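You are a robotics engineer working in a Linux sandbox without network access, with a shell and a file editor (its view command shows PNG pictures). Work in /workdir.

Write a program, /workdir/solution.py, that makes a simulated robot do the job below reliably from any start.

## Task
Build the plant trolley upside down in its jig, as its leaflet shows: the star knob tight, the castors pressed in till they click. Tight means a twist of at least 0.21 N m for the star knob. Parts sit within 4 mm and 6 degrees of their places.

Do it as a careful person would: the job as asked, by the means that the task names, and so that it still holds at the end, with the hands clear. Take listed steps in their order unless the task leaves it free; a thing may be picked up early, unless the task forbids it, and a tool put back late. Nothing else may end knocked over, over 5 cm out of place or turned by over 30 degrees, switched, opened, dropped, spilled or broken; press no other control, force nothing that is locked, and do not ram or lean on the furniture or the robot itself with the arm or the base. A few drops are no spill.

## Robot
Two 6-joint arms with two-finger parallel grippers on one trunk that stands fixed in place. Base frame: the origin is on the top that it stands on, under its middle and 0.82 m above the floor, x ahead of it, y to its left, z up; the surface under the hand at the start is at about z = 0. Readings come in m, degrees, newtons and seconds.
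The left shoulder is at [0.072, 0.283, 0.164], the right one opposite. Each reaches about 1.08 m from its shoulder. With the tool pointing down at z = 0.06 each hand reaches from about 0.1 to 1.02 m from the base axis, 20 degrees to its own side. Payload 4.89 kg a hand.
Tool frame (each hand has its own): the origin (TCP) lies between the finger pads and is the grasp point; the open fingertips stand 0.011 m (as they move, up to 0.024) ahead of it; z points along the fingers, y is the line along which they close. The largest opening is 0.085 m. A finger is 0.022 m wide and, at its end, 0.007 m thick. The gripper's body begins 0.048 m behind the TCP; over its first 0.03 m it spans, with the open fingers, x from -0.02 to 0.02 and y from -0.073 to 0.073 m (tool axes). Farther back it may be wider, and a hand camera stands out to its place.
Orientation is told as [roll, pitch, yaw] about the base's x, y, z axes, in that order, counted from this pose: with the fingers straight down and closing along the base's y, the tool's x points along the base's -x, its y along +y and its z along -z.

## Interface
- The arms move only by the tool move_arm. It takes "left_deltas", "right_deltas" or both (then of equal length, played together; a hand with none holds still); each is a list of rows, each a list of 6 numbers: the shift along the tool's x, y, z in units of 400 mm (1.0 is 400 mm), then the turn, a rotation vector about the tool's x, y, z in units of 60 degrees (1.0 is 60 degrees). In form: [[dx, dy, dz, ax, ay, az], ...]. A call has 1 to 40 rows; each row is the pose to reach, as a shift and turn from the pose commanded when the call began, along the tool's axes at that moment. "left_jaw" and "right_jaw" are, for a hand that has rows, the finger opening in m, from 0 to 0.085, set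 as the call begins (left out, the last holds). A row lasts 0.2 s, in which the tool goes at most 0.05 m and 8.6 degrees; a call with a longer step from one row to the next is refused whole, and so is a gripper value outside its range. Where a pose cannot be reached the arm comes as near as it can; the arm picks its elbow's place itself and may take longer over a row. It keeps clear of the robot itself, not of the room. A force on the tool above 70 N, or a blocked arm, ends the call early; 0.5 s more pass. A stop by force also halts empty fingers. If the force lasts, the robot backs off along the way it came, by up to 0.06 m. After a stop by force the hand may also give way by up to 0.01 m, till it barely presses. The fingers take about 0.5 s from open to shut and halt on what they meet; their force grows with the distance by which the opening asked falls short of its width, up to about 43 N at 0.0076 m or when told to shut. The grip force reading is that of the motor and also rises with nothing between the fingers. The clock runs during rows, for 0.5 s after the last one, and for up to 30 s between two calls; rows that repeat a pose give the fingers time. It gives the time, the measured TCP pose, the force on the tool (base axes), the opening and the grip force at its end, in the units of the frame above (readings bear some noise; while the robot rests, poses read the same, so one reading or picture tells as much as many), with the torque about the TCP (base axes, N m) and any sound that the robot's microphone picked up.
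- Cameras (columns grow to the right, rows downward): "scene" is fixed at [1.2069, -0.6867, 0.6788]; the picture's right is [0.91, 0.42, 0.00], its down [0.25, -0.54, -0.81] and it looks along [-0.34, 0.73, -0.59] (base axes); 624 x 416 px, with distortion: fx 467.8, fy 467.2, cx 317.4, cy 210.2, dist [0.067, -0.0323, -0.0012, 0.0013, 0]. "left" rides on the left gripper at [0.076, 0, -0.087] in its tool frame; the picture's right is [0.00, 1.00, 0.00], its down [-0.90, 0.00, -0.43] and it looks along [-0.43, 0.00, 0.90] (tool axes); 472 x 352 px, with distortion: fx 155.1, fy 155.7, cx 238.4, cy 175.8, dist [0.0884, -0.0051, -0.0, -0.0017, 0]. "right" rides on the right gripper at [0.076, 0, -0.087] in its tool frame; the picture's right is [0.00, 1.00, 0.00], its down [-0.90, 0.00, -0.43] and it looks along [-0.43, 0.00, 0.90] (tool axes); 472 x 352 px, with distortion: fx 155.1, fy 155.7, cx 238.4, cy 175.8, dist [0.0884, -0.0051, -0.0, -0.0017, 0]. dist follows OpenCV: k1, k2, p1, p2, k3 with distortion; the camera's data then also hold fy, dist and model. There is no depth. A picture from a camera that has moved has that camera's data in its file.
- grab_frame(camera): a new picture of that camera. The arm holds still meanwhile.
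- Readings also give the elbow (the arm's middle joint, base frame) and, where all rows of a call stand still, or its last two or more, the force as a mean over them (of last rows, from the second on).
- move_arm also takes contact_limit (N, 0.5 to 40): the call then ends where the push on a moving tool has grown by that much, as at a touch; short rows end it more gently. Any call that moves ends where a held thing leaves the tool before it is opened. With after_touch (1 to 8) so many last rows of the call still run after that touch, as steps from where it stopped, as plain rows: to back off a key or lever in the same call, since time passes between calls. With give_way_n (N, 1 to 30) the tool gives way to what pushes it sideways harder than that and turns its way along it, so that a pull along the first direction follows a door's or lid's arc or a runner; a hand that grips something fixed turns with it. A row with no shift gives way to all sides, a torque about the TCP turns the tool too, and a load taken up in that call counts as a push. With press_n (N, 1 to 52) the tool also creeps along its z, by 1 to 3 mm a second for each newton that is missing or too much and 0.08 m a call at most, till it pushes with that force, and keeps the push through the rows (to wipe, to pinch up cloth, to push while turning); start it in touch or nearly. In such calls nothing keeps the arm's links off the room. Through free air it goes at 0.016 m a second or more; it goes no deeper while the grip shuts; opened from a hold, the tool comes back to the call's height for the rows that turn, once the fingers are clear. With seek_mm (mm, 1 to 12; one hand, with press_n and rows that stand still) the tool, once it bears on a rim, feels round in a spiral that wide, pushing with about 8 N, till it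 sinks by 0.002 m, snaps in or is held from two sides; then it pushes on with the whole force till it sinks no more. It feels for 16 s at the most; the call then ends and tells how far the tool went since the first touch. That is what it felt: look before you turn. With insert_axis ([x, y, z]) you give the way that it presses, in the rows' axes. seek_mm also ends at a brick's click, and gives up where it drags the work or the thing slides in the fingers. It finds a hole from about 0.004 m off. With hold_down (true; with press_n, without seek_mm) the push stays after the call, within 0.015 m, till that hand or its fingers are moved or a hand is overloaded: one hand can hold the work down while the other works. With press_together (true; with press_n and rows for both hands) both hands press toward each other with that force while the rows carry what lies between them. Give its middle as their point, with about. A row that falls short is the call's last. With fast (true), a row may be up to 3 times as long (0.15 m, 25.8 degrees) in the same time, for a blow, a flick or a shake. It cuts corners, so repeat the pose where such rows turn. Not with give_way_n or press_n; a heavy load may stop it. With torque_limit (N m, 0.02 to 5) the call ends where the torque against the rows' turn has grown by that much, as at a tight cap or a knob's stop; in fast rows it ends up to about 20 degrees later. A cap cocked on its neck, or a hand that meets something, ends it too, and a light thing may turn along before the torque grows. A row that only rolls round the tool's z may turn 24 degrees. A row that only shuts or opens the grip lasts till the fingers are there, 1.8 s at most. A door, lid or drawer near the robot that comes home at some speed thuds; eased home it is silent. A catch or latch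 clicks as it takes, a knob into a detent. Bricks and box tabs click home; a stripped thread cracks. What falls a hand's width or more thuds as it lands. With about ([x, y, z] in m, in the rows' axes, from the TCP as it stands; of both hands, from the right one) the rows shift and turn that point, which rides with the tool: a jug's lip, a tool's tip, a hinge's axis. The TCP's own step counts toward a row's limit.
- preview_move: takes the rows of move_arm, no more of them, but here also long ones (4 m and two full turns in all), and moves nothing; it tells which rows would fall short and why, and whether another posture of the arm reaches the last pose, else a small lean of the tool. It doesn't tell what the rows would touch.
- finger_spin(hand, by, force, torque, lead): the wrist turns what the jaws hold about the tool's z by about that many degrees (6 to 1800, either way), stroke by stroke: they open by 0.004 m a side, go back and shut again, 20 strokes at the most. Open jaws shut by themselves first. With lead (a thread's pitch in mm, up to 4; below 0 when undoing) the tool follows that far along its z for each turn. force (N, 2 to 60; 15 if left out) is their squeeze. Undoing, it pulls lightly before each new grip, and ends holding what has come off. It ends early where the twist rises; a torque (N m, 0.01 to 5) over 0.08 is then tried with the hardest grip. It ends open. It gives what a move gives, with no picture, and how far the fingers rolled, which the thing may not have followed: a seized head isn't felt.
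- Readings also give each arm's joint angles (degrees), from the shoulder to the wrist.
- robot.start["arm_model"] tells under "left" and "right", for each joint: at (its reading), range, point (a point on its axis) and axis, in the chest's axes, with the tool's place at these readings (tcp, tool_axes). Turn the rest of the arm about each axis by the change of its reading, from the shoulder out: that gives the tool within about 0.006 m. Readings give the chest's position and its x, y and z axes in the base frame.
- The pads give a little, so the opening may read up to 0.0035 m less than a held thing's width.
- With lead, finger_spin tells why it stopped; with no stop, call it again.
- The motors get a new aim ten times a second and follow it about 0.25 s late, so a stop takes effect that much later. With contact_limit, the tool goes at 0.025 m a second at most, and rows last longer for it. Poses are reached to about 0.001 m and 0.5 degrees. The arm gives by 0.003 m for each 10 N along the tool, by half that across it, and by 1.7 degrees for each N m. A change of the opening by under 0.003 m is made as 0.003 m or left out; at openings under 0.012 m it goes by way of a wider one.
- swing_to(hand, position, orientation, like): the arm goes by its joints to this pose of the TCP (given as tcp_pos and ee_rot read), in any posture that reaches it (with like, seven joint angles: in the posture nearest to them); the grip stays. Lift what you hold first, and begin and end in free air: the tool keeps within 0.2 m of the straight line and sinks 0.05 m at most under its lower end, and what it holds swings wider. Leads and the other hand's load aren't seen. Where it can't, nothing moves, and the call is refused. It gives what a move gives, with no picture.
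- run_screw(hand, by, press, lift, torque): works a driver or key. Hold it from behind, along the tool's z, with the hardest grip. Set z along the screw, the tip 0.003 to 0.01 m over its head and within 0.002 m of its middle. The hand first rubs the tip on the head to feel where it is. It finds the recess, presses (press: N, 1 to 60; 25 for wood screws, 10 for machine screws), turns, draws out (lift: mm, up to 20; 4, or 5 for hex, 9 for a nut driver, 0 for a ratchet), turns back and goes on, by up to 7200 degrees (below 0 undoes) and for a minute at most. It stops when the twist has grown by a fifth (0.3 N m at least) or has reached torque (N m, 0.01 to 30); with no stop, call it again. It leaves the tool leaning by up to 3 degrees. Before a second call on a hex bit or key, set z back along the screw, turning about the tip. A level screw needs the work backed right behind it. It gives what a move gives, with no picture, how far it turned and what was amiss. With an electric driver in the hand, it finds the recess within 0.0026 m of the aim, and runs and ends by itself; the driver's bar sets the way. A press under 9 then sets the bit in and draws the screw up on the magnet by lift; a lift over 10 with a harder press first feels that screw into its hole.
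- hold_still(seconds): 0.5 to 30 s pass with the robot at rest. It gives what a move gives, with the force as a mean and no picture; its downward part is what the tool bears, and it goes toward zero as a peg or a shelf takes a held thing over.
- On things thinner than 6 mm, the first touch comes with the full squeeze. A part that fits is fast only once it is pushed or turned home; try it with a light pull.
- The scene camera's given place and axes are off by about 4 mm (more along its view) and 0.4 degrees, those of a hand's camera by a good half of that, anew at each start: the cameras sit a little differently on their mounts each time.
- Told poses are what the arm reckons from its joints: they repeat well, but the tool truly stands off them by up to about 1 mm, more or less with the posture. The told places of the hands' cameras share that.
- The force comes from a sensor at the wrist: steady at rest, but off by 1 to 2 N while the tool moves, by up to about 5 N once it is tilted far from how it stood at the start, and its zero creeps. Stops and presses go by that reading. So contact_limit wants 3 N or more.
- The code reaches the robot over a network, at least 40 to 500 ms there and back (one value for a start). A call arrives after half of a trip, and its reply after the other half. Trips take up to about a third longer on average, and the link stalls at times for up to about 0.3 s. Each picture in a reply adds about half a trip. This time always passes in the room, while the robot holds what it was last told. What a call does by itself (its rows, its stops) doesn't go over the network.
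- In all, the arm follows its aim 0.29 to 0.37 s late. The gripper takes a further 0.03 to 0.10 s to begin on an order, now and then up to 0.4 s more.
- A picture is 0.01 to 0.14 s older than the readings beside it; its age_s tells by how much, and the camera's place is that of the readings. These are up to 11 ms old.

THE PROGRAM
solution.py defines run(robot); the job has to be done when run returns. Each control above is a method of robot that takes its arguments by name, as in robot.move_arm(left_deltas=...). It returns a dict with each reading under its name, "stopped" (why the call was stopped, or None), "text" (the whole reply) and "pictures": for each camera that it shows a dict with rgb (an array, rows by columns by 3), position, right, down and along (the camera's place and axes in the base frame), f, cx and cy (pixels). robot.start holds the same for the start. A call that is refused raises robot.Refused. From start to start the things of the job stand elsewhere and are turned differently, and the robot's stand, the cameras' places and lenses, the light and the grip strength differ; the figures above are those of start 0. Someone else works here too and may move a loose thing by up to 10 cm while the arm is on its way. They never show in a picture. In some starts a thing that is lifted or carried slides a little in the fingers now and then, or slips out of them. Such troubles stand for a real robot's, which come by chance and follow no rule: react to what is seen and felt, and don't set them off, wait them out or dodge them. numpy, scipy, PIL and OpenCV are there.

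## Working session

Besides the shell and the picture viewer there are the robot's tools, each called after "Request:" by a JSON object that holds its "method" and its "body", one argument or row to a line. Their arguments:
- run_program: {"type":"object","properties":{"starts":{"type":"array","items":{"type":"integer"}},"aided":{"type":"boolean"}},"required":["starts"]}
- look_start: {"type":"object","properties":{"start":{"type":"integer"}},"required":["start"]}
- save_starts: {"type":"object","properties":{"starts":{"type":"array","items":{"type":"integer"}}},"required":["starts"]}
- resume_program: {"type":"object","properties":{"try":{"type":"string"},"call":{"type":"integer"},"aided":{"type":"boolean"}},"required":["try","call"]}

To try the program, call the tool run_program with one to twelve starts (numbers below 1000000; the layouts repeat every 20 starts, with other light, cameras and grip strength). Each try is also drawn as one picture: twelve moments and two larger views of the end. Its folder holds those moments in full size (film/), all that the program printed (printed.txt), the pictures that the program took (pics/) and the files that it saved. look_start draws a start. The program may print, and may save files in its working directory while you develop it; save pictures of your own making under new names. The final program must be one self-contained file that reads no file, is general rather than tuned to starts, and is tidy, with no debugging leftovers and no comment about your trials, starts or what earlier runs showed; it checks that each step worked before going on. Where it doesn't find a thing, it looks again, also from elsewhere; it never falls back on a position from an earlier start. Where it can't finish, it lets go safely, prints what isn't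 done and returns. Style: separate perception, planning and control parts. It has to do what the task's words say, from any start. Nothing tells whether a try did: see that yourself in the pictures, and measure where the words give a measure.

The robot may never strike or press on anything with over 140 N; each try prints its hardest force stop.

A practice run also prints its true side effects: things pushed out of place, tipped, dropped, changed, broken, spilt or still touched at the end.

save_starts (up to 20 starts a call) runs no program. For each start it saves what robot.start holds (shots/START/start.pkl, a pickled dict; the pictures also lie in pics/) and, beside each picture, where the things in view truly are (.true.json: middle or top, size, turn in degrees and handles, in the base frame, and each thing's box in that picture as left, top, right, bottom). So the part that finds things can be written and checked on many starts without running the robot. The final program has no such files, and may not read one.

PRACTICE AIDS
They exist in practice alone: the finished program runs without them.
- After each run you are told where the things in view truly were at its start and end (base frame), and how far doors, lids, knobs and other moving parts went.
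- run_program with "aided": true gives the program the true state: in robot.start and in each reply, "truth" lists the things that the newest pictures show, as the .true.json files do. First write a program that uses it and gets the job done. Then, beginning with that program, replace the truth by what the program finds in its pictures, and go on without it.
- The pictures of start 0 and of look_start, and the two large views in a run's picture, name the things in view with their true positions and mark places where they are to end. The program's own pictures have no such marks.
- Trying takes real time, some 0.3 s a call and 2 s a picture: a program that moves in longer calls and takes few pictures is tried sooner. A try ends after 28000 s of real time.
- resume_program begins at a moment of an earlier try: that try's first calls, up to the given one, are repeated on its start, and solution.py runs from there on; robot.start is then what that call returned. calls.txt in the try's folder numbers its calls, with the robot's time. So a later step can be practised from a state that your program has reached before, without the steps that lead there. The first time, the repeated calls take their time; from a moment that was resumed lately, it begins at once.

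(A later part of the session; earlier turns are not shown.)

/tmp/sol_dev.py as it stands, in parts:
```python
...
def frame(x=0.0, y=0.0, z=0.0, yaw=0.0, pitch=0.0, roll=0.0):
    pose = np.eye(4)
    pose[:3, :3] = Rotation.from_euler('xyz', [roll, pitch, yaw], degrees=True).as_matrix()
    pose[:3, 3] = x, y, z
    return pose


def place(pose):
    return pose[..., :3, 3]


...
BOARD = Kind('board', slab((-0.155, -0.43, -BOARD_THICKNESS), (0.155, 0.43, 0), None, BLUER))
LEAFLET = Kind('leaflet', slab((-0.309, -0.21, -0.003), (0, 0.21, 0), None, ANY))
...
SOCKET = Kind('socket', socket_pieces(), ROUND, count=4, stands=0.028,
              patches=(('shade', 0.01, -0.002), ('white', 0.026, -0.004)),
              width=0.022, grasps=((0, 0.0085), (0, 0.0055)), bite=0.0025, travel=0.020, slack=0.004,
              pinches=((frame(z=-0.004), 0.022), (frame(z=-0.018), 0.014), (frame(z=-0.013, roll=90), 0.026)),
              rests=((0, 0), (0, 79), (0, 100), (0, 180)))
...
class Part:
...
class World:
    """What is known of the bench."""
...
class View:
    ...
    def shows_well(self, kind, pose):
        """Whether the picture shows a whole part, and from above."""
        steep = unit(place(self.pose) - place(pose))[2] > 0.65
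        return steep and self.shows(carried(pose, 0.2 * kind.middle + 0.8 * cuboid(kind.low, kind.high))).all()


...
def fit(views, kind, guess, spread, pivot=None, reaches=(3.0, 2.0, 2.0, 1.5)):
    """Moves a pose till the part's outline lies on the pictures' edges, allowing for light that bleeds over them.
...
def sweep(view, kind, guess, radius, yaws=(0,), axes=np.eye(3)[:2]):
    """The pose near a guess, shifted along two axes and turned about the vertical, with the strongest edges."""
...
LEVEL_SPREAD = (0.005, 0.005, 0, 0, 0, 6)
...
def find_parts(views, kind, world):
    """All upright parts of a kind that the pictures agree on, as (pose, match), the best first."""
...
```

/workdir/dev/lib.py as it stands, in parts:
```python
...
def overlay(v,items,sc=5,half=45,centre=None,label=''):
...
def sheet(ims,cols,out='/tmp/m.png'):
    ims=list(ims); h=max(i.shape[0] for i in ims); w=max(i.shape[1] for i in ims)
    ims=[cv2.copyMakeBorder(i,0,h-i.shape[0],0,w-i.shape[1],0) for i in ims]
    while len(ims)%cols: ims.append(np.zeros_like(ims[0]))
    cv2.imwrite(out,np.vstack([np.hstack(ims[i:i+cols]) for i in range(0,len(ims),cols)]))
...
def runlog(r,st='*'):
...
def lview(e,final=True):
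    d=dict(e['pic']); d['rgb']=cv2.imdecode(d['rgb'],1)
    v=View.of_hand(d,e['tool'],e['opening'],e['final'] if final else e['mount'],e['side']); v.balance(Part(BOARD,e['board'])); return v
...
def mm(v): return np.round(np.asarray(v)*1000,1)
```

```bash
cd /workdir/dev && cat > u3.py <<'E'
from lib import *
L=runlog(23,138)
E=L[:8]
e=[e for e in L if e['parts']][0]
for board in (e['board'],frame(0.855,0.09,0.012)):
    W=World(Part(BOARD,board),Part(LEAFLET,e['leaflet'])); V=[lview(e) for e in E]
    F=find_parts(V,SOCKET,W)
    print([(np.round(place(q)[:2],3).tolist(),round(m,2)) for q,m in F])
    for y in (0.305,0.365,0.425,0.485):
        p=frame(0.955,y,0.040)
        print(y,[(i,round(fit([v],SOCKET,sweep(v,SOCKET,p,0.003),LEVEL_SPREAD)[1],2)) for i,v in enumerate(V) if v.shows_well(SOCKET,p)])
ims=[]
for y in (0.305,0.365,0.425,0.485):
    p=frame(0.955,y,0.040)
    for i in (2,3,4,5):
        v=V[i]; q,m=fit([v],SOCKET,sweep(v,SOCKET,p,0.003),LEVEL_SPREAD)
        ims.append(overlay(v,[(SOCKET,q)],6,25,label='%d %.2f %s'%(i,m,v.shows_well(SOCKET,p))))
sheet(ims,4)
E
python3 u3.py; grep -h mount /workdir/runs/02[1-3]*/log.txt
```

```text
[([0.955, 0.425], 0.88), ([0.955, 0.365], 0.87), ([0.955, 0.304], 0.85), ([0.955, 0.304], 0.84), ([0.955, 0.484], 0.82), ([0.955, 0.484], 0.82), ([0.955, 0.485], 0.81), ([0.978, 0.047], 0.7), ([0.979, 0.105], 0.65), ([0.977, 0.039], 0.65), ([0.979, 0.081], 0.64), ([0.979, 0.039], 0.62), ([0.978, 0.092], 0.61), ([0.978, 0.018], 0.61), ([0.979, 0.001], 0.6), ([0.711, -0.432], 0.51)]
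0.305 [(2, 0.98), (3, 0.82), (4, 0.87)]
0.365 [(3, 0.91), (4, 0.98)]
0.425 [(3, 0.9), (4, 0.98)]
0.485 [(3, 0.95), (4, 0.79)]
[([0.955, 0.365], 0.89), ([0.955, 0.425], 0.88), ([0.955, 0.305], 0.85), ([0.955, 0.304], 0.84), ([0.955, 0.304], 0.84), ([0.955, 0.484], 0.83), ([0.955, 0.485], 0.83), ([0.955, 0.484], 0.81), ([0.978, 0.047], 0.72), ([0.979, 0.105], 0.67), ([0.979, 0.041], 0.64), ([0.977, 0.089], 0.61), ([0.979, 0.077], 0.61), ([0.979, 0.002], 0.59), ([0.978, 0.017], 0.57), ([0.972, 0.096], 0.57)]
0.305 [(2, 0.98), (3, 0.82), (4, 0.87)]
0.365 [(3, 0.91), (4, 0.98)]
0.425 [(3, 0.9), (4, 0.98)]
0.485 [(3, 0.95), (4, 0.79)]
[27 61] mount [ 1.3  1.7 -2. ] [0.28, 0.06, 0.2] 25 0.07 marks 11
[34 77] mount [1.3 1.8 1.8] [0.03, -0.04, 0.05] 9 0.08 marks 11
[27 68] mount [ 0.7 -1.5 -0.6] [-0.1, -0.04, -0.3] 27 0.13 marks 10
[34 86] mount [-0.6 -0.5 -1.2] [-0.1, 0.08, 0.03] 8 0.07 marks 10
[27 74] mount [ 1.2  0.4 -1. ] [0.16, 0.05, -0.07] 27 0.06 marks 11
[34 93] mount [ 1.  -1.1  2.3] [0.12, 0.08, -0.01] 16 0.04 marks 11
[27 69] mount [ 1.7 -0.1 -2. ] [-0.29, -0.03, 0.01] 27 0.07 marks 12
[34 87] mount [ 0.2 -1.1 -4.2] [0.02, 0.03, -0.08] 11 0.02 marks 12
[27 65] mount [-0.1 -0.6  2.6] [0.02, 0.22, -0.25] 26 0.07 marks 10
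[34 82] mount [-0.   3.8 -4. ] [0.12, 0.0, -0.04] 12 0.11 marks 10
[27 63] mount [-0.4  1.7  2.4] [0.03, -0.02, -0.1] 26 0.05 marks 12
[34 78] mount [-0.8 -0.  -1.3] [0.1, 0.07, 0.0] 12 0.06 marks 12
[27 64] mount [-0.2 -0.5  1. ] [-0.16, -0.22, -0.01] 25 0.05 marks 11
[34 80] mount [1.1 2.  2.1] [-0.04, 0.01, 0.01] 10 0.01 marks 11
[27 66] mount [ 1.6 -0.7 -5.4] [-0.03, 0.2, -0.04] 26 0.07 marks 14
[34 81] mount [ 2.7 -0.4 -0.6] [-0.41, 0.17, -0.03] 16 0.11 marks 14
[27 72] mount [ 0.8 -1.  -0.8] [-0.09, 0.08, 0.01] 26 0.09 marks 11
[34 90] mount [ 2.4  1.9 -2.8] [-0.16, -0.09, -0.07] 14 0.14 marks 11
[27 66] mount [ 4.3 -0.7 -1.4] [-0.0, -0.22, -0.07] 27 0.05 marks 13
[34 83] mount [-1.6  1.2 -0.2] [-0.22, 0.11, -0.08] 16 0.05 marks 13
[27 74] mount [ 0.1  0.1 -0.7] [-0.15, 0.12, -0.09] 25 0.06 marks 12
[34 90] mount [1.5 0.6 2.3] [0.04, 0.09, -0.16] 11 0.01 marks 12
[27 65] mount [-0.1  2.  -1.8] [0.02, 0.24, -0.03] 26 0.08 marks 12
[34 81] mount [-3.5 -0.3 -3.9] [0.16, -0.03, -0.19] 15 0.12 marks 12
[27 62] mount [ 0.9 -1.6  4.8] [0.29, 0.21, 0.01] 21 0.04 marks 11
[34 78] mount [ 0.6 -1.1 -0.5] [0.09, 0.18, -0.06] 9 0.06 marks 11
[27 66] mount [0.4 1.7 1.2] [0.07, 0.14, -0.01] 21 0.09 marks 12
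[34 81] mount [ 2.2  0.4 -1.5] [0.02, 0.08, -0.07] 12 0.05 marks 12
[27 74] mount [ 0.5 -0.5  2.8] [0.21, 0.29, -0.06] 26 0.11 marks 12
[34 91] mount [-0.7  0.8  3.8] [0.11, 0.06, -0.2] 10 0.05 marks 12
[27 67] mount [ 0.7 -0.3  1.1] [-0.02, 0.12, 0.06] 22 0.07 marks 10
[34 83] mount [ 0.2  0.7 -0.2] [-0.57, -0.02, -0.23] 10 0.10 marks 10
[27 64] mount [-0.9 -3.8  3.8] [0.2, 0.05, -0.02] 22 0.04 marks 10
[34 79] mount [-0.4 -1.  -1.8] [0.16, -0.01, 0.03] 14 0.08 marks 10
[27 69] mount [-0.9 -1.4 -7.5] [0.04, -0.06, 0.08] 22 0.05 marks 11
[34 85] mount [-0.6  0.9 -3.9] [0.11, 0.5, 0.13] 13 0.08 marks 11
```

View /tmp/m.png

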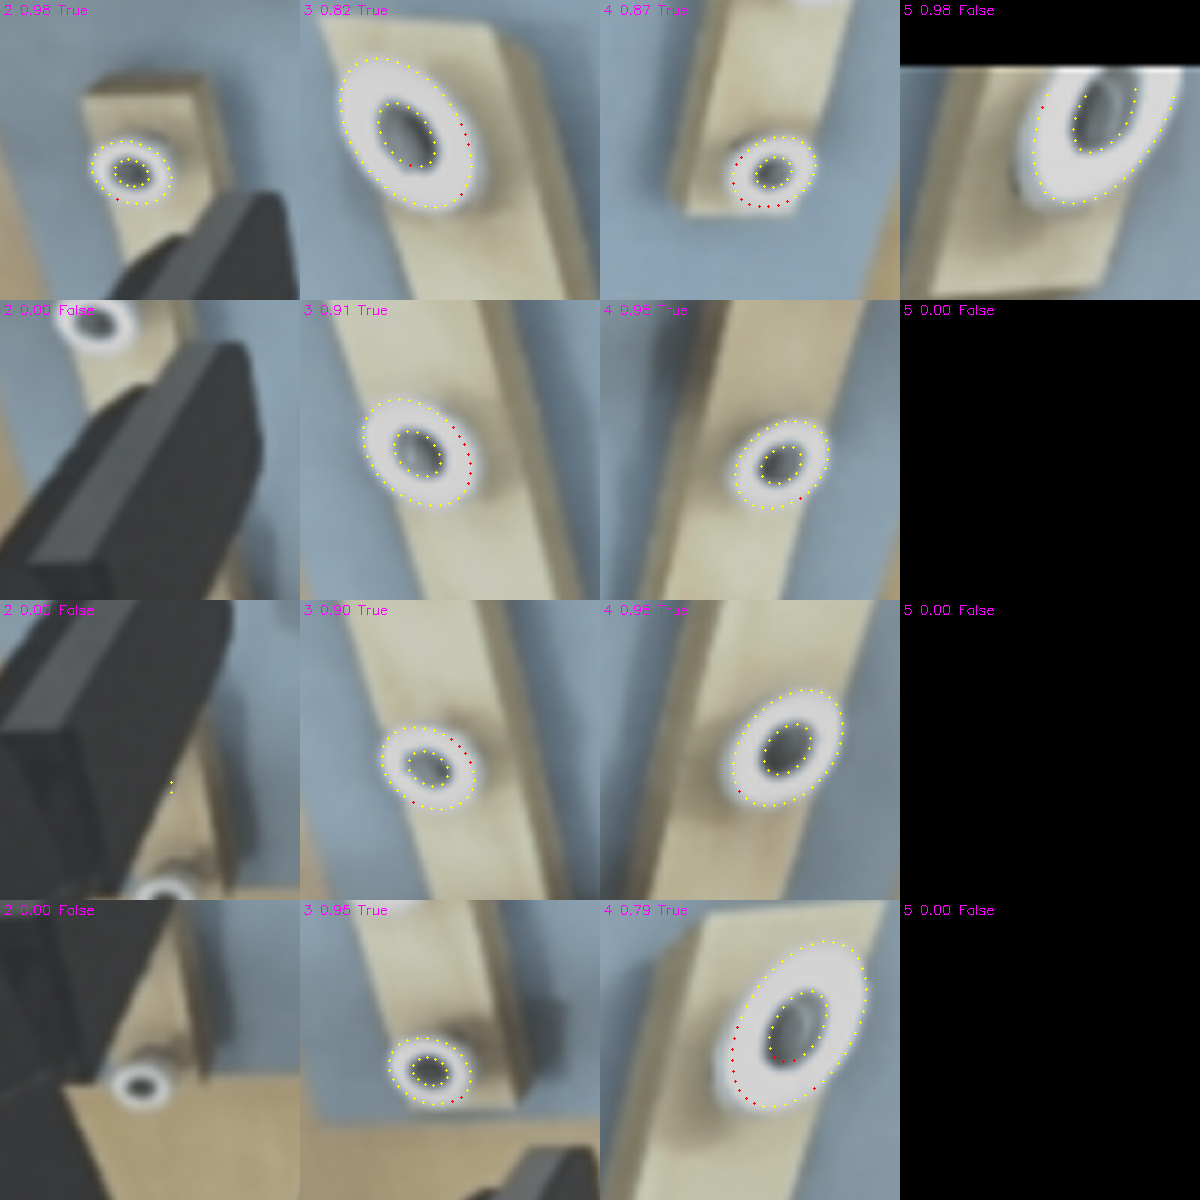

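```bash
cd /workdir/dev && cat > u4.py <<'E'
from lib import *
L=runlog(23,138)
e=[e for e in L if e['parts']][0]
print([ (mm(place(p)),lo,hi) for p,lo,hi in e['fixtures']][:1])
E
python3 u4.py; cd ..; grep -n -i "guard\|lowered\|setback" runs/023_start133/log.txt | sed -n 1,200p | cut -c1-190 | awk -F'[][ ]' '{print}' | sed -n 8,90p
```

```text
[(array([977.6, 366.7,  12. ]), array([-0.009, -0.066, -0.001]), array([0.009, 0.066, 0.   ]))]
36:[109 398] tumbled end guard at [ 829.5 -119.4   27.3] -> [ 840.5 -116.4   30. ] yaw 177 tilt 0 match 0.96 true-est [0.2 0.2 0. ] dyaw 0 dtilt 0
37:[109 398] searched end guard True [ 840.5 -116.4   30. ] yaw 177 tilt 0 true-est [0.2 0.2 0. ] dyaw 0 dtilt 0 [([0.837, -0.116, 0.021], 177.0, 0)]
38:[109 398] == plan end guard right [ 840.5 -116.4   30. ] yaw 177 tilt 0 cost 19.2 pinch 52 lean 0 -> stop [774.4 -60.7  30. ] yaw -90 tilt 0 12s
39:[111 415] sight end guard True 1.00 moved [-0.3  0.3  0. ] 0.1 true-est [ 0.5 -0.1  0. ] dyaw 0 dtilt 0
42:[119 428] held end guard  nom 0.77 best 0.79 shift [0.  0.1 0. ] turn [-0.  0.  0.] true-est [-0.5 -0.2  0. ] dyaw 0 dtilt -0
43:[123 435] == plan end guard left [775.  -60.6  30. ] yaw -90 tilt 0 cost 14.3 plain lean 23 -> seat [969.3  89.7  39. ] yaw -0 tilt 0 0s
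44:[126 441] sight end guard True 0.99 moved [0.2 1.5 0. ] 0.2 true-est [-0.1 -2.1  0. ] dyaw -0 dtilt 0
47:[136 461] held end guard  nom 0.84 best 0.84 shift [0.  0.1 0. ] turn [0. 0. 0.] true-est [-0.2 -1.6 -0.8] dyaw -0 dtilt 2
49:[139 466] lowered 1.0
50:[145 472] sight end guard True 0.99 moved [-0.9  0.   0. ] -0.2 true-est [ 0.1 -1.6 -0. ] dyaw 0 dtilt 0
51:[145 472] == plan end guard right [ 819.6 -294.7   30. ] yaw -90 tilt 0 cost 5.0 plain lean 0 -> stop [749.4 -10.7  30. ] yaw -90 tilt 0 8s
52:[149 490] sight end guard True 1.00 moved [-0.  -0.5  0. ] -0.0 true-est [ 0.4 -0.   0. ] dyaw -0 dtilt -0
55:[157 501] held end guard  nom 0.84 best 0.84 shift [ 0.  -0.1  0. ] turn [0. 0. 0.] true-est [-0.4 -0.6 -0.1] dyaw -0 dtilt -0
56:[161 507] == plan end guard left [749.2 -11.1  30. ] yaw -90 tilt 0 cost 1.2 plain lean 0 -> seat [853.9 205.1  39. ] yaw 90 tilt 0 0s
57:[164 514] sight end guard True 1.00 moved [-0.   1.2  0. ] 0.0 true-est [-0.1 -1.4  0. ] dyaw -0 dtilt -0
60:[173 530] held end guard  nom 0.67 best 0.67 shift [-0. -0. -0.] turn [-0.  0. -0.] true-est [-0.4 -2.2 -0.2] dyaw 0 dtilt -0
63:[177 553] lowered 0.1
64:[182 558] sight end guard True 0.99 moved [-0.5  0.3  0. ] 0.0 true-est [ 0.2 -2.2 -0. ] dyaw -0 dtilt -0
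65:[182 558] == plan end guard right [ 929.4 -207.    30. ] yaw 90 tilt 0 cost 1.4 plain lean 0 -> seat [741.1  89.2  39. ] yaw -179 tilt 0 0s
66:[185 564] sight end guard True 1.00 moved [0.4 0.2 0. ] 0.2 true-est [0.1 0.1 0. ] dyaw 0 dtilt 0
69:[193 577] held end guard  nom 0.35 best 0.73 shift [-0.3 -0.2  2.8] turn [-0.   2.1  0. ] true-est [-0.  -0.5  1.1] dyaw 0 dtilt 1
72:[197 600] lowered -1.0
73:[202 604] sight end guard True 1.00 moved [-2.6  0.9  0. ] 1.0 true-est [-0.3  0.1 -0. ] dyaw 0 dtilt -0
74:[202 604] == plan end guard right [ 929.4 -294.5   30. ] yaw 180 tilt 0 cost 3.8 plain lean 8 -> seat [855.6 -22.8  39. ] yaw -90 tilt 0 0s
75:[204 608] sight end guard True 0.98 moved [ 0.4 -0.6  0. ] 0.0 true-est [-0.   0.1  0. ] dyaw 0 dtilt -0
78:[212 620] held end guard  nom 0.74 best 0.74 shift [0.  0.1 0. ] turn [ 0. -0.  0.] true-est [-0.1  0.5  0.4] dyaw 0 dtilt -0
80:[215 625] lowered -0.3
81:[221 631] sight end guard True 0.99 moved [0.4 0.3 0. ] 0.0 true-est [ 0.2 -0.3 -0. ] dyaw -0 dtilt -0
87:[233 653] sight end guard True 1.00 moved [3.3 0.1 0. ] -0.3 true-est [-0.2 -1.6 -0. ] dyaw -0 dtilt 0
88:[233 653] setback: the end guard has left its seat
91:[240 670] == plan end guard left [974.4  92.4  39. ] yaw 0 tilt 0 cost 24.8 plain lean 23 -> seat [968.6  90.8  39. ] yaw 1 tilt 0 0s
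92:[244 681] sight end guard True 0.99 moved [-0.6 -0.4  0. ] -0.1 true-est [-0.5 -1.1 -0. ] dyaw -0 dtilt 0
95:[252 690] held end guard  nom 0.88 best 0.88 shift [-0.  0.  0.] turn [-0.  0.  0.] true-est [-1.2 -0.6 -0.2] dyaw 0 dtilt -0
97:[255 696] lowered 2.2
98:[260 701] sight end guard True 0.98 moved [-1.   0.8  0. ] -0.4 true-est [ 0.  -1.3 -0. ] dyaw -0 dtilt 0
104:[272 724] sight end guard True 1.00 moved [0.1 0.3 0. ] 0.3 true-est [-0.1 -1.6 -0. ] dyaw -0 dtilt 0
106:[276 734] lowered 1.6
113:[290 752] sight end guard True 1.00 moved [ 1.5 -0.7  0. ] -1.0 true-est [ 0.7 -1.5 -0. ] dyaw -0 dtilt -0
114:[293 758] lowered 2.0
121:[307 777] sight end guard True 0.99 moved [-2.8  1.1  0. ] -1.5 true-est [ 0.5 -1.1 -0. ] dyaw -0 dtilt -0
122:[307 777] setback: the end guard has left its seat
125:[313 792] == plan end guard left [733.2  90.1  39. ] yaw -180 tilt 0 cost 0.2 plain lean 0 -> seat [742.2  89.3  39. ] yaw -179 tilt 0 0s
126:[315 795] sight end guard True 1.00 moved [0.2 0.9 0. ] -0.1 true-est [ 0.3 -2.  -0. ] dyaw -0 dtilt -0
129:[323 805] held end guard  nom 0.62 best 0.65 shift [-0.   0.1 -0. ] turn [-0.  0. -0.] true-est [-0.2 -1.9  0.1] dyaw -1 dtilt -0
131:[326 811] lowered -0.1
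132:[331 816] sight end guard True 0.98 moved [ 0.  -0.1  0. ] 0.3 true-est [ 0.2 -1.6 -0. ] dyaw -0 dtilt 0
138:[341 829] sight end guard True 1.00 moved [ 0.4 -0.   0. ] -0.2 true-est [-0.1 -1.6 -0. ] dyaw -0 dtilt 0
139:[344 835] lowered 1.9
146:[359 858] sight end guard True 0.99 moved [-0.6  0.6  0. ] -0.5 true-est [-0.1 -0.9 -0. ] dyaw 0 dtilt -0
147:[362 863] lowered 1.4
155:[381 899] lowered 0.8
165:[406 940] lowered 1.1
176:[432 987] lowered 1.5
186:[454 1024] lowered 0.9
```

```bash
cd /workdir/dev && cat > u5.py <<'E'
from lib import *
r,s=int(sys.argv[1]),int(sys.argv[2])
L=runlog(r,s)
prev=None
for e in L:
    row=[]
    for t in e['truth']:
        c=np.array(t['centre'])
        if t['name']=='end guard' and c[2]>0.027 and c[2]<0.036 or t['name'] in('cross beam',) and abs(c[1]-0.09)<0.02: row.append((t['name'][:3],mm(c[:2]).tolist(),t['yaw']))
    if row and row!=prev and 130<e['n']<340: print(e['n'],e['side'],e['tag'],sorted(row))
    prev=row
E
python3 u5.py 23 133; sed -n '136,146p;190,203p' ../runs/023_start133/trace.txt | cut -c1-260
```

```text
145 left finish [('cro', [855.0, 89.0], -179.0), ('end', [974.0, 91.0], 1.0)]
182 left finish [('cro', [855.0, 90.0], -179.0), ('end', [854.0, 209.0], 90.0), ('end', [974.0, 91.0], 1.0)]
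202 right finish [('cro', [855.0, 90.0], -180.0), ('end', [732.0, 89.0], -178.0), ('end', [855.0, 209.0], 90.0), ('end', [977.0, 91.0], 0.0)]
221 right finish [('cro', [855.0, 90.0], -180.0), ('end', [732.0, 89.0], -178.0), ('end', [855.0, 209.0], 90.0), ('end', [856.0, -30.0], -90.0), ('end', [977.0, 91.0], 0.0)]
252 left put [('cro', [855.0, 90.0], -180.0), ('end', [732.0, 89.0], -178.0), ('end', [855.0, 209.0], 90.0), ('end', [856.0, -30.0], -90.0)]
260 left finish [('cro', [855.0, 90.0], -180.0), ('end', [731.0, 89.0], -178.0), ('end', [855.0, -30.0], -90.0), ('end', [855.0, 209.0], 90.0), ('end', [975.0, 91.0], 0.0)]
280 left finish [('cro', [855.0, 89.0], 180.0), ('end', [730.0, 89.0], 180.0), ('end', [854.0, -30.0], -91.0), ('end', [856.0, 209.0], 89.0), ('end', [975.0, 88.0], 0.0)]
297 left finish [('cro', [855.0, 89.0], 180.0), ('end', [730.0, 89.0], 180.0), ('end', [855.0, -30.0], -90.0), ('end', [856.0, 209.0], 90.0), ('end', [974.0, 88.0], 0.0)]
323 left put [('cro', [855.0, 89.0], 180.0), ('end', [855.0, -30.0], -90.0), ('end', [856.0, 209.0], 90.0), ('end', [974.0, 88.0], 0.0)]
331 left finish [('cro', [855.0, 89.0], 180.0), ('end', [735.0, 89.0], 180.0), ('end', [855.0, -30.0], -90.0), ('end', [856.0, 209.0], 90.0), ('end', [975.0, 88.0], 0.0)]
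136 grab_frame {'camera': 'left'}
137 462.6 move_arm {'left_deltas': 4} [0.9522, 0.092, 0.0806] [0.1, 22.9, -179.3] F [-1.2, -0.1, 0.6] T [-0.01, -0.1, 0.06] w 0.0508 j7 -166.9 
138 463.6 move_arm {'left_deltas': 1} [0.953, 0.0929, 0.0729] [0.1, 23.0, -179.3] F [-0.8, -0.3, 0.1] T [0.04, -0.07, 0.06] w 0.0508 j7 -167.0 
139 466.3 move_arm {'left_deltas': 9, 'contact_limit': 5.0} [0.9536, 0.0926, 0.0551] [0.0, 23.3, -179.3] F [-1.0, -0.5, 1.8] T [0.11, -0.11, 0.09] w 0.0508 j7 -167.0 
140 467.7 move_arm {'left_deltas': 3, 'contact_limit': 6.0} [0.9503, 0.0927, 0.0554] [0.1, 23.4, -179.4] F [4.6, -1.7, -0.5] T [0.05, -0.16, -0.01] w 0.0508 j7 -167.0 
141 468.7 move_arm {'left_deltas': 1} [0.9504, 0.0926, 0.0554] [0.1, 23.3, -179.3] F [0.1, -1.0, 1.1] T [0.09, -0.06, 0.06] w 0.0508 j7 -167.0 
142 470.1 move_arm {'left_deltas': 2, 'left_jaw': 0.065} [0.9504, 0.0926, 0.0553] [0.1, 23.3, -179.3] F [-0.6, -0.7, 1.0] T [0.08, -0.03, 0.08] w 0.0651 j7 -167.0 
143 471.1 move_arm {'left_deltas': 1} [0.9506, 0.0924, 0.074] [0.1, 23.3, -179.3] F [-1.2, -0.4, 0.1] T [0.02, -0.1, 0.07] w 0.0651 j7 -167.0 
144 472.3 move_arm {'left_deltas': 2} [0.886, 0.0922, 0.1029] [0.1, 23.4, -179.3] F [-0.6, -0.6, 0.3] T [0.1, -0.03, 0.05] w 0.0651 j7 -166.0 
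145 grab_frame {'camera': 'left'}
146 484.5 move_arm {'left_deltas': 20} [0.7887, 0.3903, 0.1798] [3.6, -4.0, -41.7] F [0.2, -0.9, 0.4] T [0.14, 0.0, 0.0] w 0.0651 j7 -50.1 
190 grab_frame {'camera': 'right'}
191 573.4 move_arm {'right_deltas': 3} [0.9302, -0.204, 0.084] [-0.1, -0.1, -89.8] F [0.1, -0.2, -0.2] T [0.03, 0.02, -0.01] w 0.0508 j7 95.2 
192 576.6 move_arm {'right_deltas': 12} [0.7764, 0.0894, 0.1186] [-0.2, -0.4, 0.9] F [0.4, -0.4, 0.2] T [0.05, 0.08, -0.01] w 0.0508 j7 25.9 
193 grab_frame {'camera': 'right'}
194 578.9 move_arm {'right_deltas': 3} [0.7333, 0.0876, 0.0785] [-0.3, 1.8, 0.8] F [0.0, 0.3, 0.6] T [-0.06, 0.01, 0.01] w 0.0508 j7 26.8 
195 579.9 move_arm {'right_deltas': 1} [0.7326, 0.0878, 0.0703] [-0.3, 1.8, 0.9] F [-0.4, -0.3, 0.2] T [0.05, -0.05, 0.02] w 0.0508 j7 26.9 
196 581.4 move_arm {'right_deltas': 9, 'contact_limit': 5.0} [0.7329, 0.0878, 0.0656] [-0.3, 1.8, 0.8] F [0.0, -0.5, -1.2] T [0.06, 0.02, -0.01] w 0.0508 j7 26.9 
197 599.6 move_arm {'right_deltas': 2, 'press_n': 8, 'seek_mm': 2} [0.7319, 0.0883, 0.0507] [-0.1, 2.3, 1.9] F [-2.4, -5.3, 9.7] T [0.02, 0.01, -0.35] w 0.0508 j7 25.8 ['the right tool went since the first touch: [-0.0008, 0.0005, -0.0002]']
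198 600.9 move_arm {'right_deltas': 3, 'contact_limit': 6.0} [0.7323, 0.0888, 0.0507] [0.0, 2.3, 1.8] F [0.3, 1.0, 1.0] T [-0.01, 0.0, -0.02] w 0.0508 j7 25.9 
199 602.3 move_arm {'right_deltas': 2, 'right_jaw': 0.065} [0.7322, 0.0888, 0.0506] [-0.1, 2.3, 1.8] F [0.5, 0.3, 0.0] T [-0.06, 0.08, 0.01] w 0.0651 j7 25.9 
200 603.3 move_arm {'right_deltas': 1} [0.7322, 0.0888, 0.0697] [0.0, 2.3, 1.8] F [0.4, 0.1, -0.1] T [-0.04, 0.08, 0.0] w 0.0651 j7 25.9 
201 604.5 move_arm {'right_deltas': 2} [0.778, 0.0885, 0.1206] [-0.1, 1.8, 0.8] F [-0.3, 0.0, -0.2] T [-0.03, -0.02, -0.01] w 0.0651 j7 25.6 
202 grab_frame {'camera': 'right'}
203 607.8 move_arm {'right_deltas': 11, 'right_jaw': 0.065} [0.953, -0.2945, 0.1145] [0.3, -8.0, -0.1] F [-0.1, 0.1, 0.4] T [-0.06, 0.01, 0.01] w 0.0651 j7 -0.5 
```

```bash
cd /workdir && for s in 134 135 136; do grep -B7 -A1 "does not seem" runs/023_start$s/log.txt | cut -c1-200; echo; done; grep -B6 -A12 "castor did not go in" runs/023_start136/log.txt | cut -c1-200
```

```text
[265 662] gripped w 0.0227
[268 667] held socket  nom 0.85 best 0.85 shift [0.  0.1 0. ] turn [-0.  0.  0.] true-est [-0.  -0.2  0.5] dyaw 0 dtilt -0
[268 667] sight end guard True 1.00 moved [-0.5 -3.6  0. ] -0.4 true-est [ 0.5 -0.4 -0. ] dyaw -0 dtilt -0
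[272 690]    ! move_arm ['the left tool went since the first touch: [0.002, 0.0031, -0.0012]']
[275 698]    ! move_arm ['the left tool went since the first touch: [-0.0018, 0.0039, -0.0137]']
[275 698] lowered 2.1
[279 702] sight socket True 1.00 moved [-0.4  5.4  0. ] 0.0 true-est [-0.1 -0.5 -0. ] dyaw 0 dtilt -0
[279 702] setback: the socket does not seem to sit right
[279 702] study socket [854.1 -25.5  32. ]

[283 768] gripped w 0.0224
[286 773] held socket  nom 0.83 best 0.83 shift [-0.  -0.1 -0. ] turn [0. 0. 0.] true-est [-0.8  1.6 -0. ] dyaw 0 dtilt -0
[286 773] sight end guard True 1.00 moved [-0.1  0.2  0. ] -0.2 true-est [ 0.2  0.2 -0. ] dyaw -1 dtilt 0
[290 796]    ! move_arm ['the left tool went since the first touch: [0.0004, 0.0001, -0.0017]']
[293 810]    ! move_arm ['the left tool went since the first touch: [-0.0028, 0.0036, -0.013]']
[293 810] lowered 2.0
[297 814] sight socket True 1.00 moved [-2.2  3.2  0. ] 0.0 true-est [0.4 0.2 0. ] dyaw 0 dtilt 0
[297 814] setback: the socket does not seem to sit right
[297 814] study socket [852.6 -27.2  32. ]

[329 840] gripped 0.88 shift [ 0.4 -0.2  0.1] true-est [-0.4 -0.4  0. ] dyaw 0 dtilt -0
[329 840] gripped w 0.0228
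[332 845] held socket  nom 0.88 best 0.88 shift [-0.  -0.1 -0. ] turn [-0. -0.  0.] true-est [-1.2 -0.8  0.6] dyaw 0 dtilt -0
[332 845] sight end guard True 1.00 moved [ 1.  -4.5  0. ] -0.3 true-est [-0.  -1.2 -0. ] dyaw -0 dtilt -0
[336 860]    ! move_arm ['the left tool went since the first touch: [-0.0002, 0.0041, -0.0152]']
[336 860] lowered 1.4
[340 864] sight socket True 1.00 moved [-0.8  3.8  0. ] -0.0 true-est [-0.2 -0.8 -0. ] dyaw 0 dtilt -0
[340 864] setback: the socket does not seem to sit right
[340 864] study socket [855.2 -26.2  32. ]

[378 942] held castor  nom 0.86 best 0.86 shift [-0.  -0.1 -0. ] turn [ 0. -0.  0.] true-est [ 0.2 -0.8  0.6] dyaw 1 dtilt -0
[378 942] sight socket True 1.00 moved [-0.  -2.2  0. ] 0.0 true-est [-0.5 -0.2 -0. ] dyaw 0 dtilt -0
[382 956]    ! move_arm ['the left tool went since the first touch: [-0.0018, 0.0002, 0.0002]']
[384 964]    ! move_arm ['the left tool went since the first touch: [0.003, 0.0001, 0.0003]']
[386 971]    ! move_arm ['the left tool went since the first touch: [-0.0027, 0.0003, 0.0002]']
[386 971] lowered 5.8
[386 971] setback: the castor did not go in
[387 973] == target 1 ('seat', '[970.5  91.2  45. ] yaw -180 tilt 0')
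[389 974] held castor  nom 0.60 best 0.93 shift [-2.3  0.3  5.3] turn [0.  0.7 0. ] true-est [ 0.6 -0.7  2.1] dyaw 0 dtilt 1
[389 974] sight socket True 1.00 moved [-1.1  0.6  0. ] -0.0 true-est [ 0.6 -0.9 -0. ] dyaw 0 dtilt -0
[392 982] lowered -0.3
[397 988]    ! move_arm ['heard: snap']
[397 988] press True F [-5.   2.6 23.9] sank 1.1
[402 994] sight castor True 0.88 moved [ 1.4 -0.1  0. ] 0.4 true-est [-0.5 -0.6  0.8] dyaw 0 dtilt -0
[402 994] == plan castor left [839.6 455.7  35.5] yaw 88 tilt 2 cost 0.4 plain lean 2 -> seat [854.3 207.4  45. ] yaw 91 tilt 0 0s
[405 1003] sight castor True 0.88 moved [0.3 0.9 0. ] 0.1 true-est [-0.4 -1.3  0.8] dyaw 2 dtilt 0
[410 1012] gripped 0.86 shift [-0.2 -0.2  0.1] true-est [-0.6 -1.5  0.9] dyaw 1 dtilt 0
[410 1012] gripped w 0.0384
[413 1017] held castor  nom 0.91 best 0.91 shift [0.  0.1 0. ] turn [-0. -0. -0.] true-est [-0.6 -1.6  0.7] dyaw 0 dtilt -0
```

```bash
cd /workdir/dev && cat ed.py p12.py p4.py | head -90
```

```text
import os; os.chdir('/workdir')
H,P,G,C,J=['src/'+f for f in ('0_head.py','1_perception.py','2_planning.py','3_control.py','4_job.py')]
def sub(f,a,b,n=1):
    s=open(f).read(); assert s.count(a)>=1,(f,a); open(f,'w').write(s.replace(a,b) if n==0 else s.replace(a,b,n))
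def between(f,a,b,new):
    s=open(f).read(); i=s.index(a); j=s.index(b,i) if b else len(s); open(f,'w').write(s[:i]+new+s[j:])
from p4 import *
import warnings; warnings.simplefilter('ignore')
st=pickle.load(open('/workdir/shots/0/start.pkl','rb'))
for cx,cy,yaw in eval(sys.argv[1]):
    W=world(cx,cy); W.leaflet.pose=frame(cx,cy,0,yaw)@frame(x=0.0965,pitch=59); pl=Planner(st,W); gen=seats(W); seat=next(gen); out=[]
    try:
        while True:
            parts=W.loose(seat.kind); res=None
            for k in range(5):
                t=pl.transfer(parts,seat)
                if t is None: out.append(seat.kind.name[:6]+' NOPLAN'); raise StopIteration
                g=t.target.pose; li=pl.margins(t.side,np.array([t.pick,g@t.grip.pose]),0.05,t.part)[2]*1e3
                if li.min()<15 or not t.target.final: out.append('%s%s %s %.0f/%.0f c%.0f'%(seat.kind.name[:6],'' if t.target.final else '(stop)',t.side[0],*li,t.cost))
                t.part.pose=g; parts=[t.part]
                if t.target.final: t.part.fitted=True; break
            seat=gen.send(t.part)
    except StopIteration: pass
    print(cx,cy,yaw,'; '.join(out),flush=True)
from lib import *
import time
def world(cx,cy):
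    W=World(Part(BOARD,frame(0.855,0.09,0.012)),Part(LEAFLET,frame(cx+0.0965,cy,0,0,59)))
    P=W.parts
    P+=[Part(STUDDED_BEAM,frame(0.855,0.09,0.036,90),True),Part(CROSS_BEAM,frame(0.855,-0.125,0.036)),Part(WASHER,frame(0.95,0.2,0.027)),Part(KNOB,frame(0.76,0.2,0.033,90))]
    P+=[Part(GUARD,frame(x,y,0.03,a)) for x,y,a in[(0.82,-0.207,180),(0.82,-0.295,-90),(0.93,-0.207,90),(0.93,-0.295,180)]]
    P+=[Part(SOCKET,frame(0.955,0.305+0.06*k,0.04)) for k in range(4)]+[Part(CASTOR,frame(x,y,0.0355,90)) for x in(0.755,0.84) for y in(0.34,0.455)]
    W.add_fixtures()
    return W
def desc(pl,side,T,part,w):
    m=pl.margins(side,T[None],w+FINGER_PLAY,part); z=T[:3,2]
    return '%s ln%3.0f az%5.0f cam%5.0f|re%4.0f ro%4.0f li%4.0f h%4.1f'%(np.round(place(T),3),np.degrees(np.arccos(-z[2])),np.degrees(np.arctan2(z[1],z[0])),heading(T),m[0][0]*1e3,m[1][0],m[2][0]*1e3,m[3][0]*1e3)
def seats(W):
    stud=W.parts[0]; cross=yield Seat(CROSS_BEAM,stud,frame(yaw=90)); cross.pose=stud.pose@frame(yaw=90)
    yield Seat(WASHER,stud,frame(z=0.003)); yield Seat(KNOB,stud,frame(z=0.024))
    ends=[(cross,180),(stud,0),(cross,0),(stud,180)]; gs=[]; ss=[]
    for b,y in ends: gs.append((yield Seat(GUARD,b,frame(yaw=y)@frame(x=0.115,z=0.003))))
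    for g in gs: ss.append((yield Seat(SOCKET,g,frame(z=0.006))))
    for s,(b,_) in zip(ss,ends): yield Seat(CASTOR,s,frame(yaw=heading(b.pose)-heading(s.pose)))
def inst(pl,seat,parts=None,show=True):
    parts=parts or pl.world.loose(seat.kind)
    for k in range(6):
        t0=time.time(); t=pl.transfer(parts,seat)
        if t is None: print(seat.kind.name,'NO PLAN %.1fs'%(time.time()-t0)); return None
        g=t.target.pose
        if show: print(seat.kind.name[:6] if t.target.final else '  stop',t.side[0],'w%.0f'%(t.grip.width*1e3),'c%.1f'%t.grip.cost,desc(pl,t.side,t.pick,t.part,t.grip.width),'->',desc(pl,t.side,g@t.grip.pose,t.part,t.grip.width),'tilt %.0f'%tilt(g),'%.1f %.1fs'%(t.cost,time.time()-t0))
        t.part.pose=g; parts=[t.part]
        if t.target.final: t.part.fitted=True; return t.part
    print('LOOP')
if __name__=='__main__':
  st=pickle.load(open('/workdir/shots/0/start.pkl','rb'))
  for cx,cy in [(0.593,0.137),(0.58,0.046)][:int(sys.argv[1])]:
    W=world(cx,cy); pl=Planner(st,W); gen=seats(W); seat=next(gen)
    try:
        while True: seat=gen.send(inst(pl,seat))
    except StopIteration: pass
```

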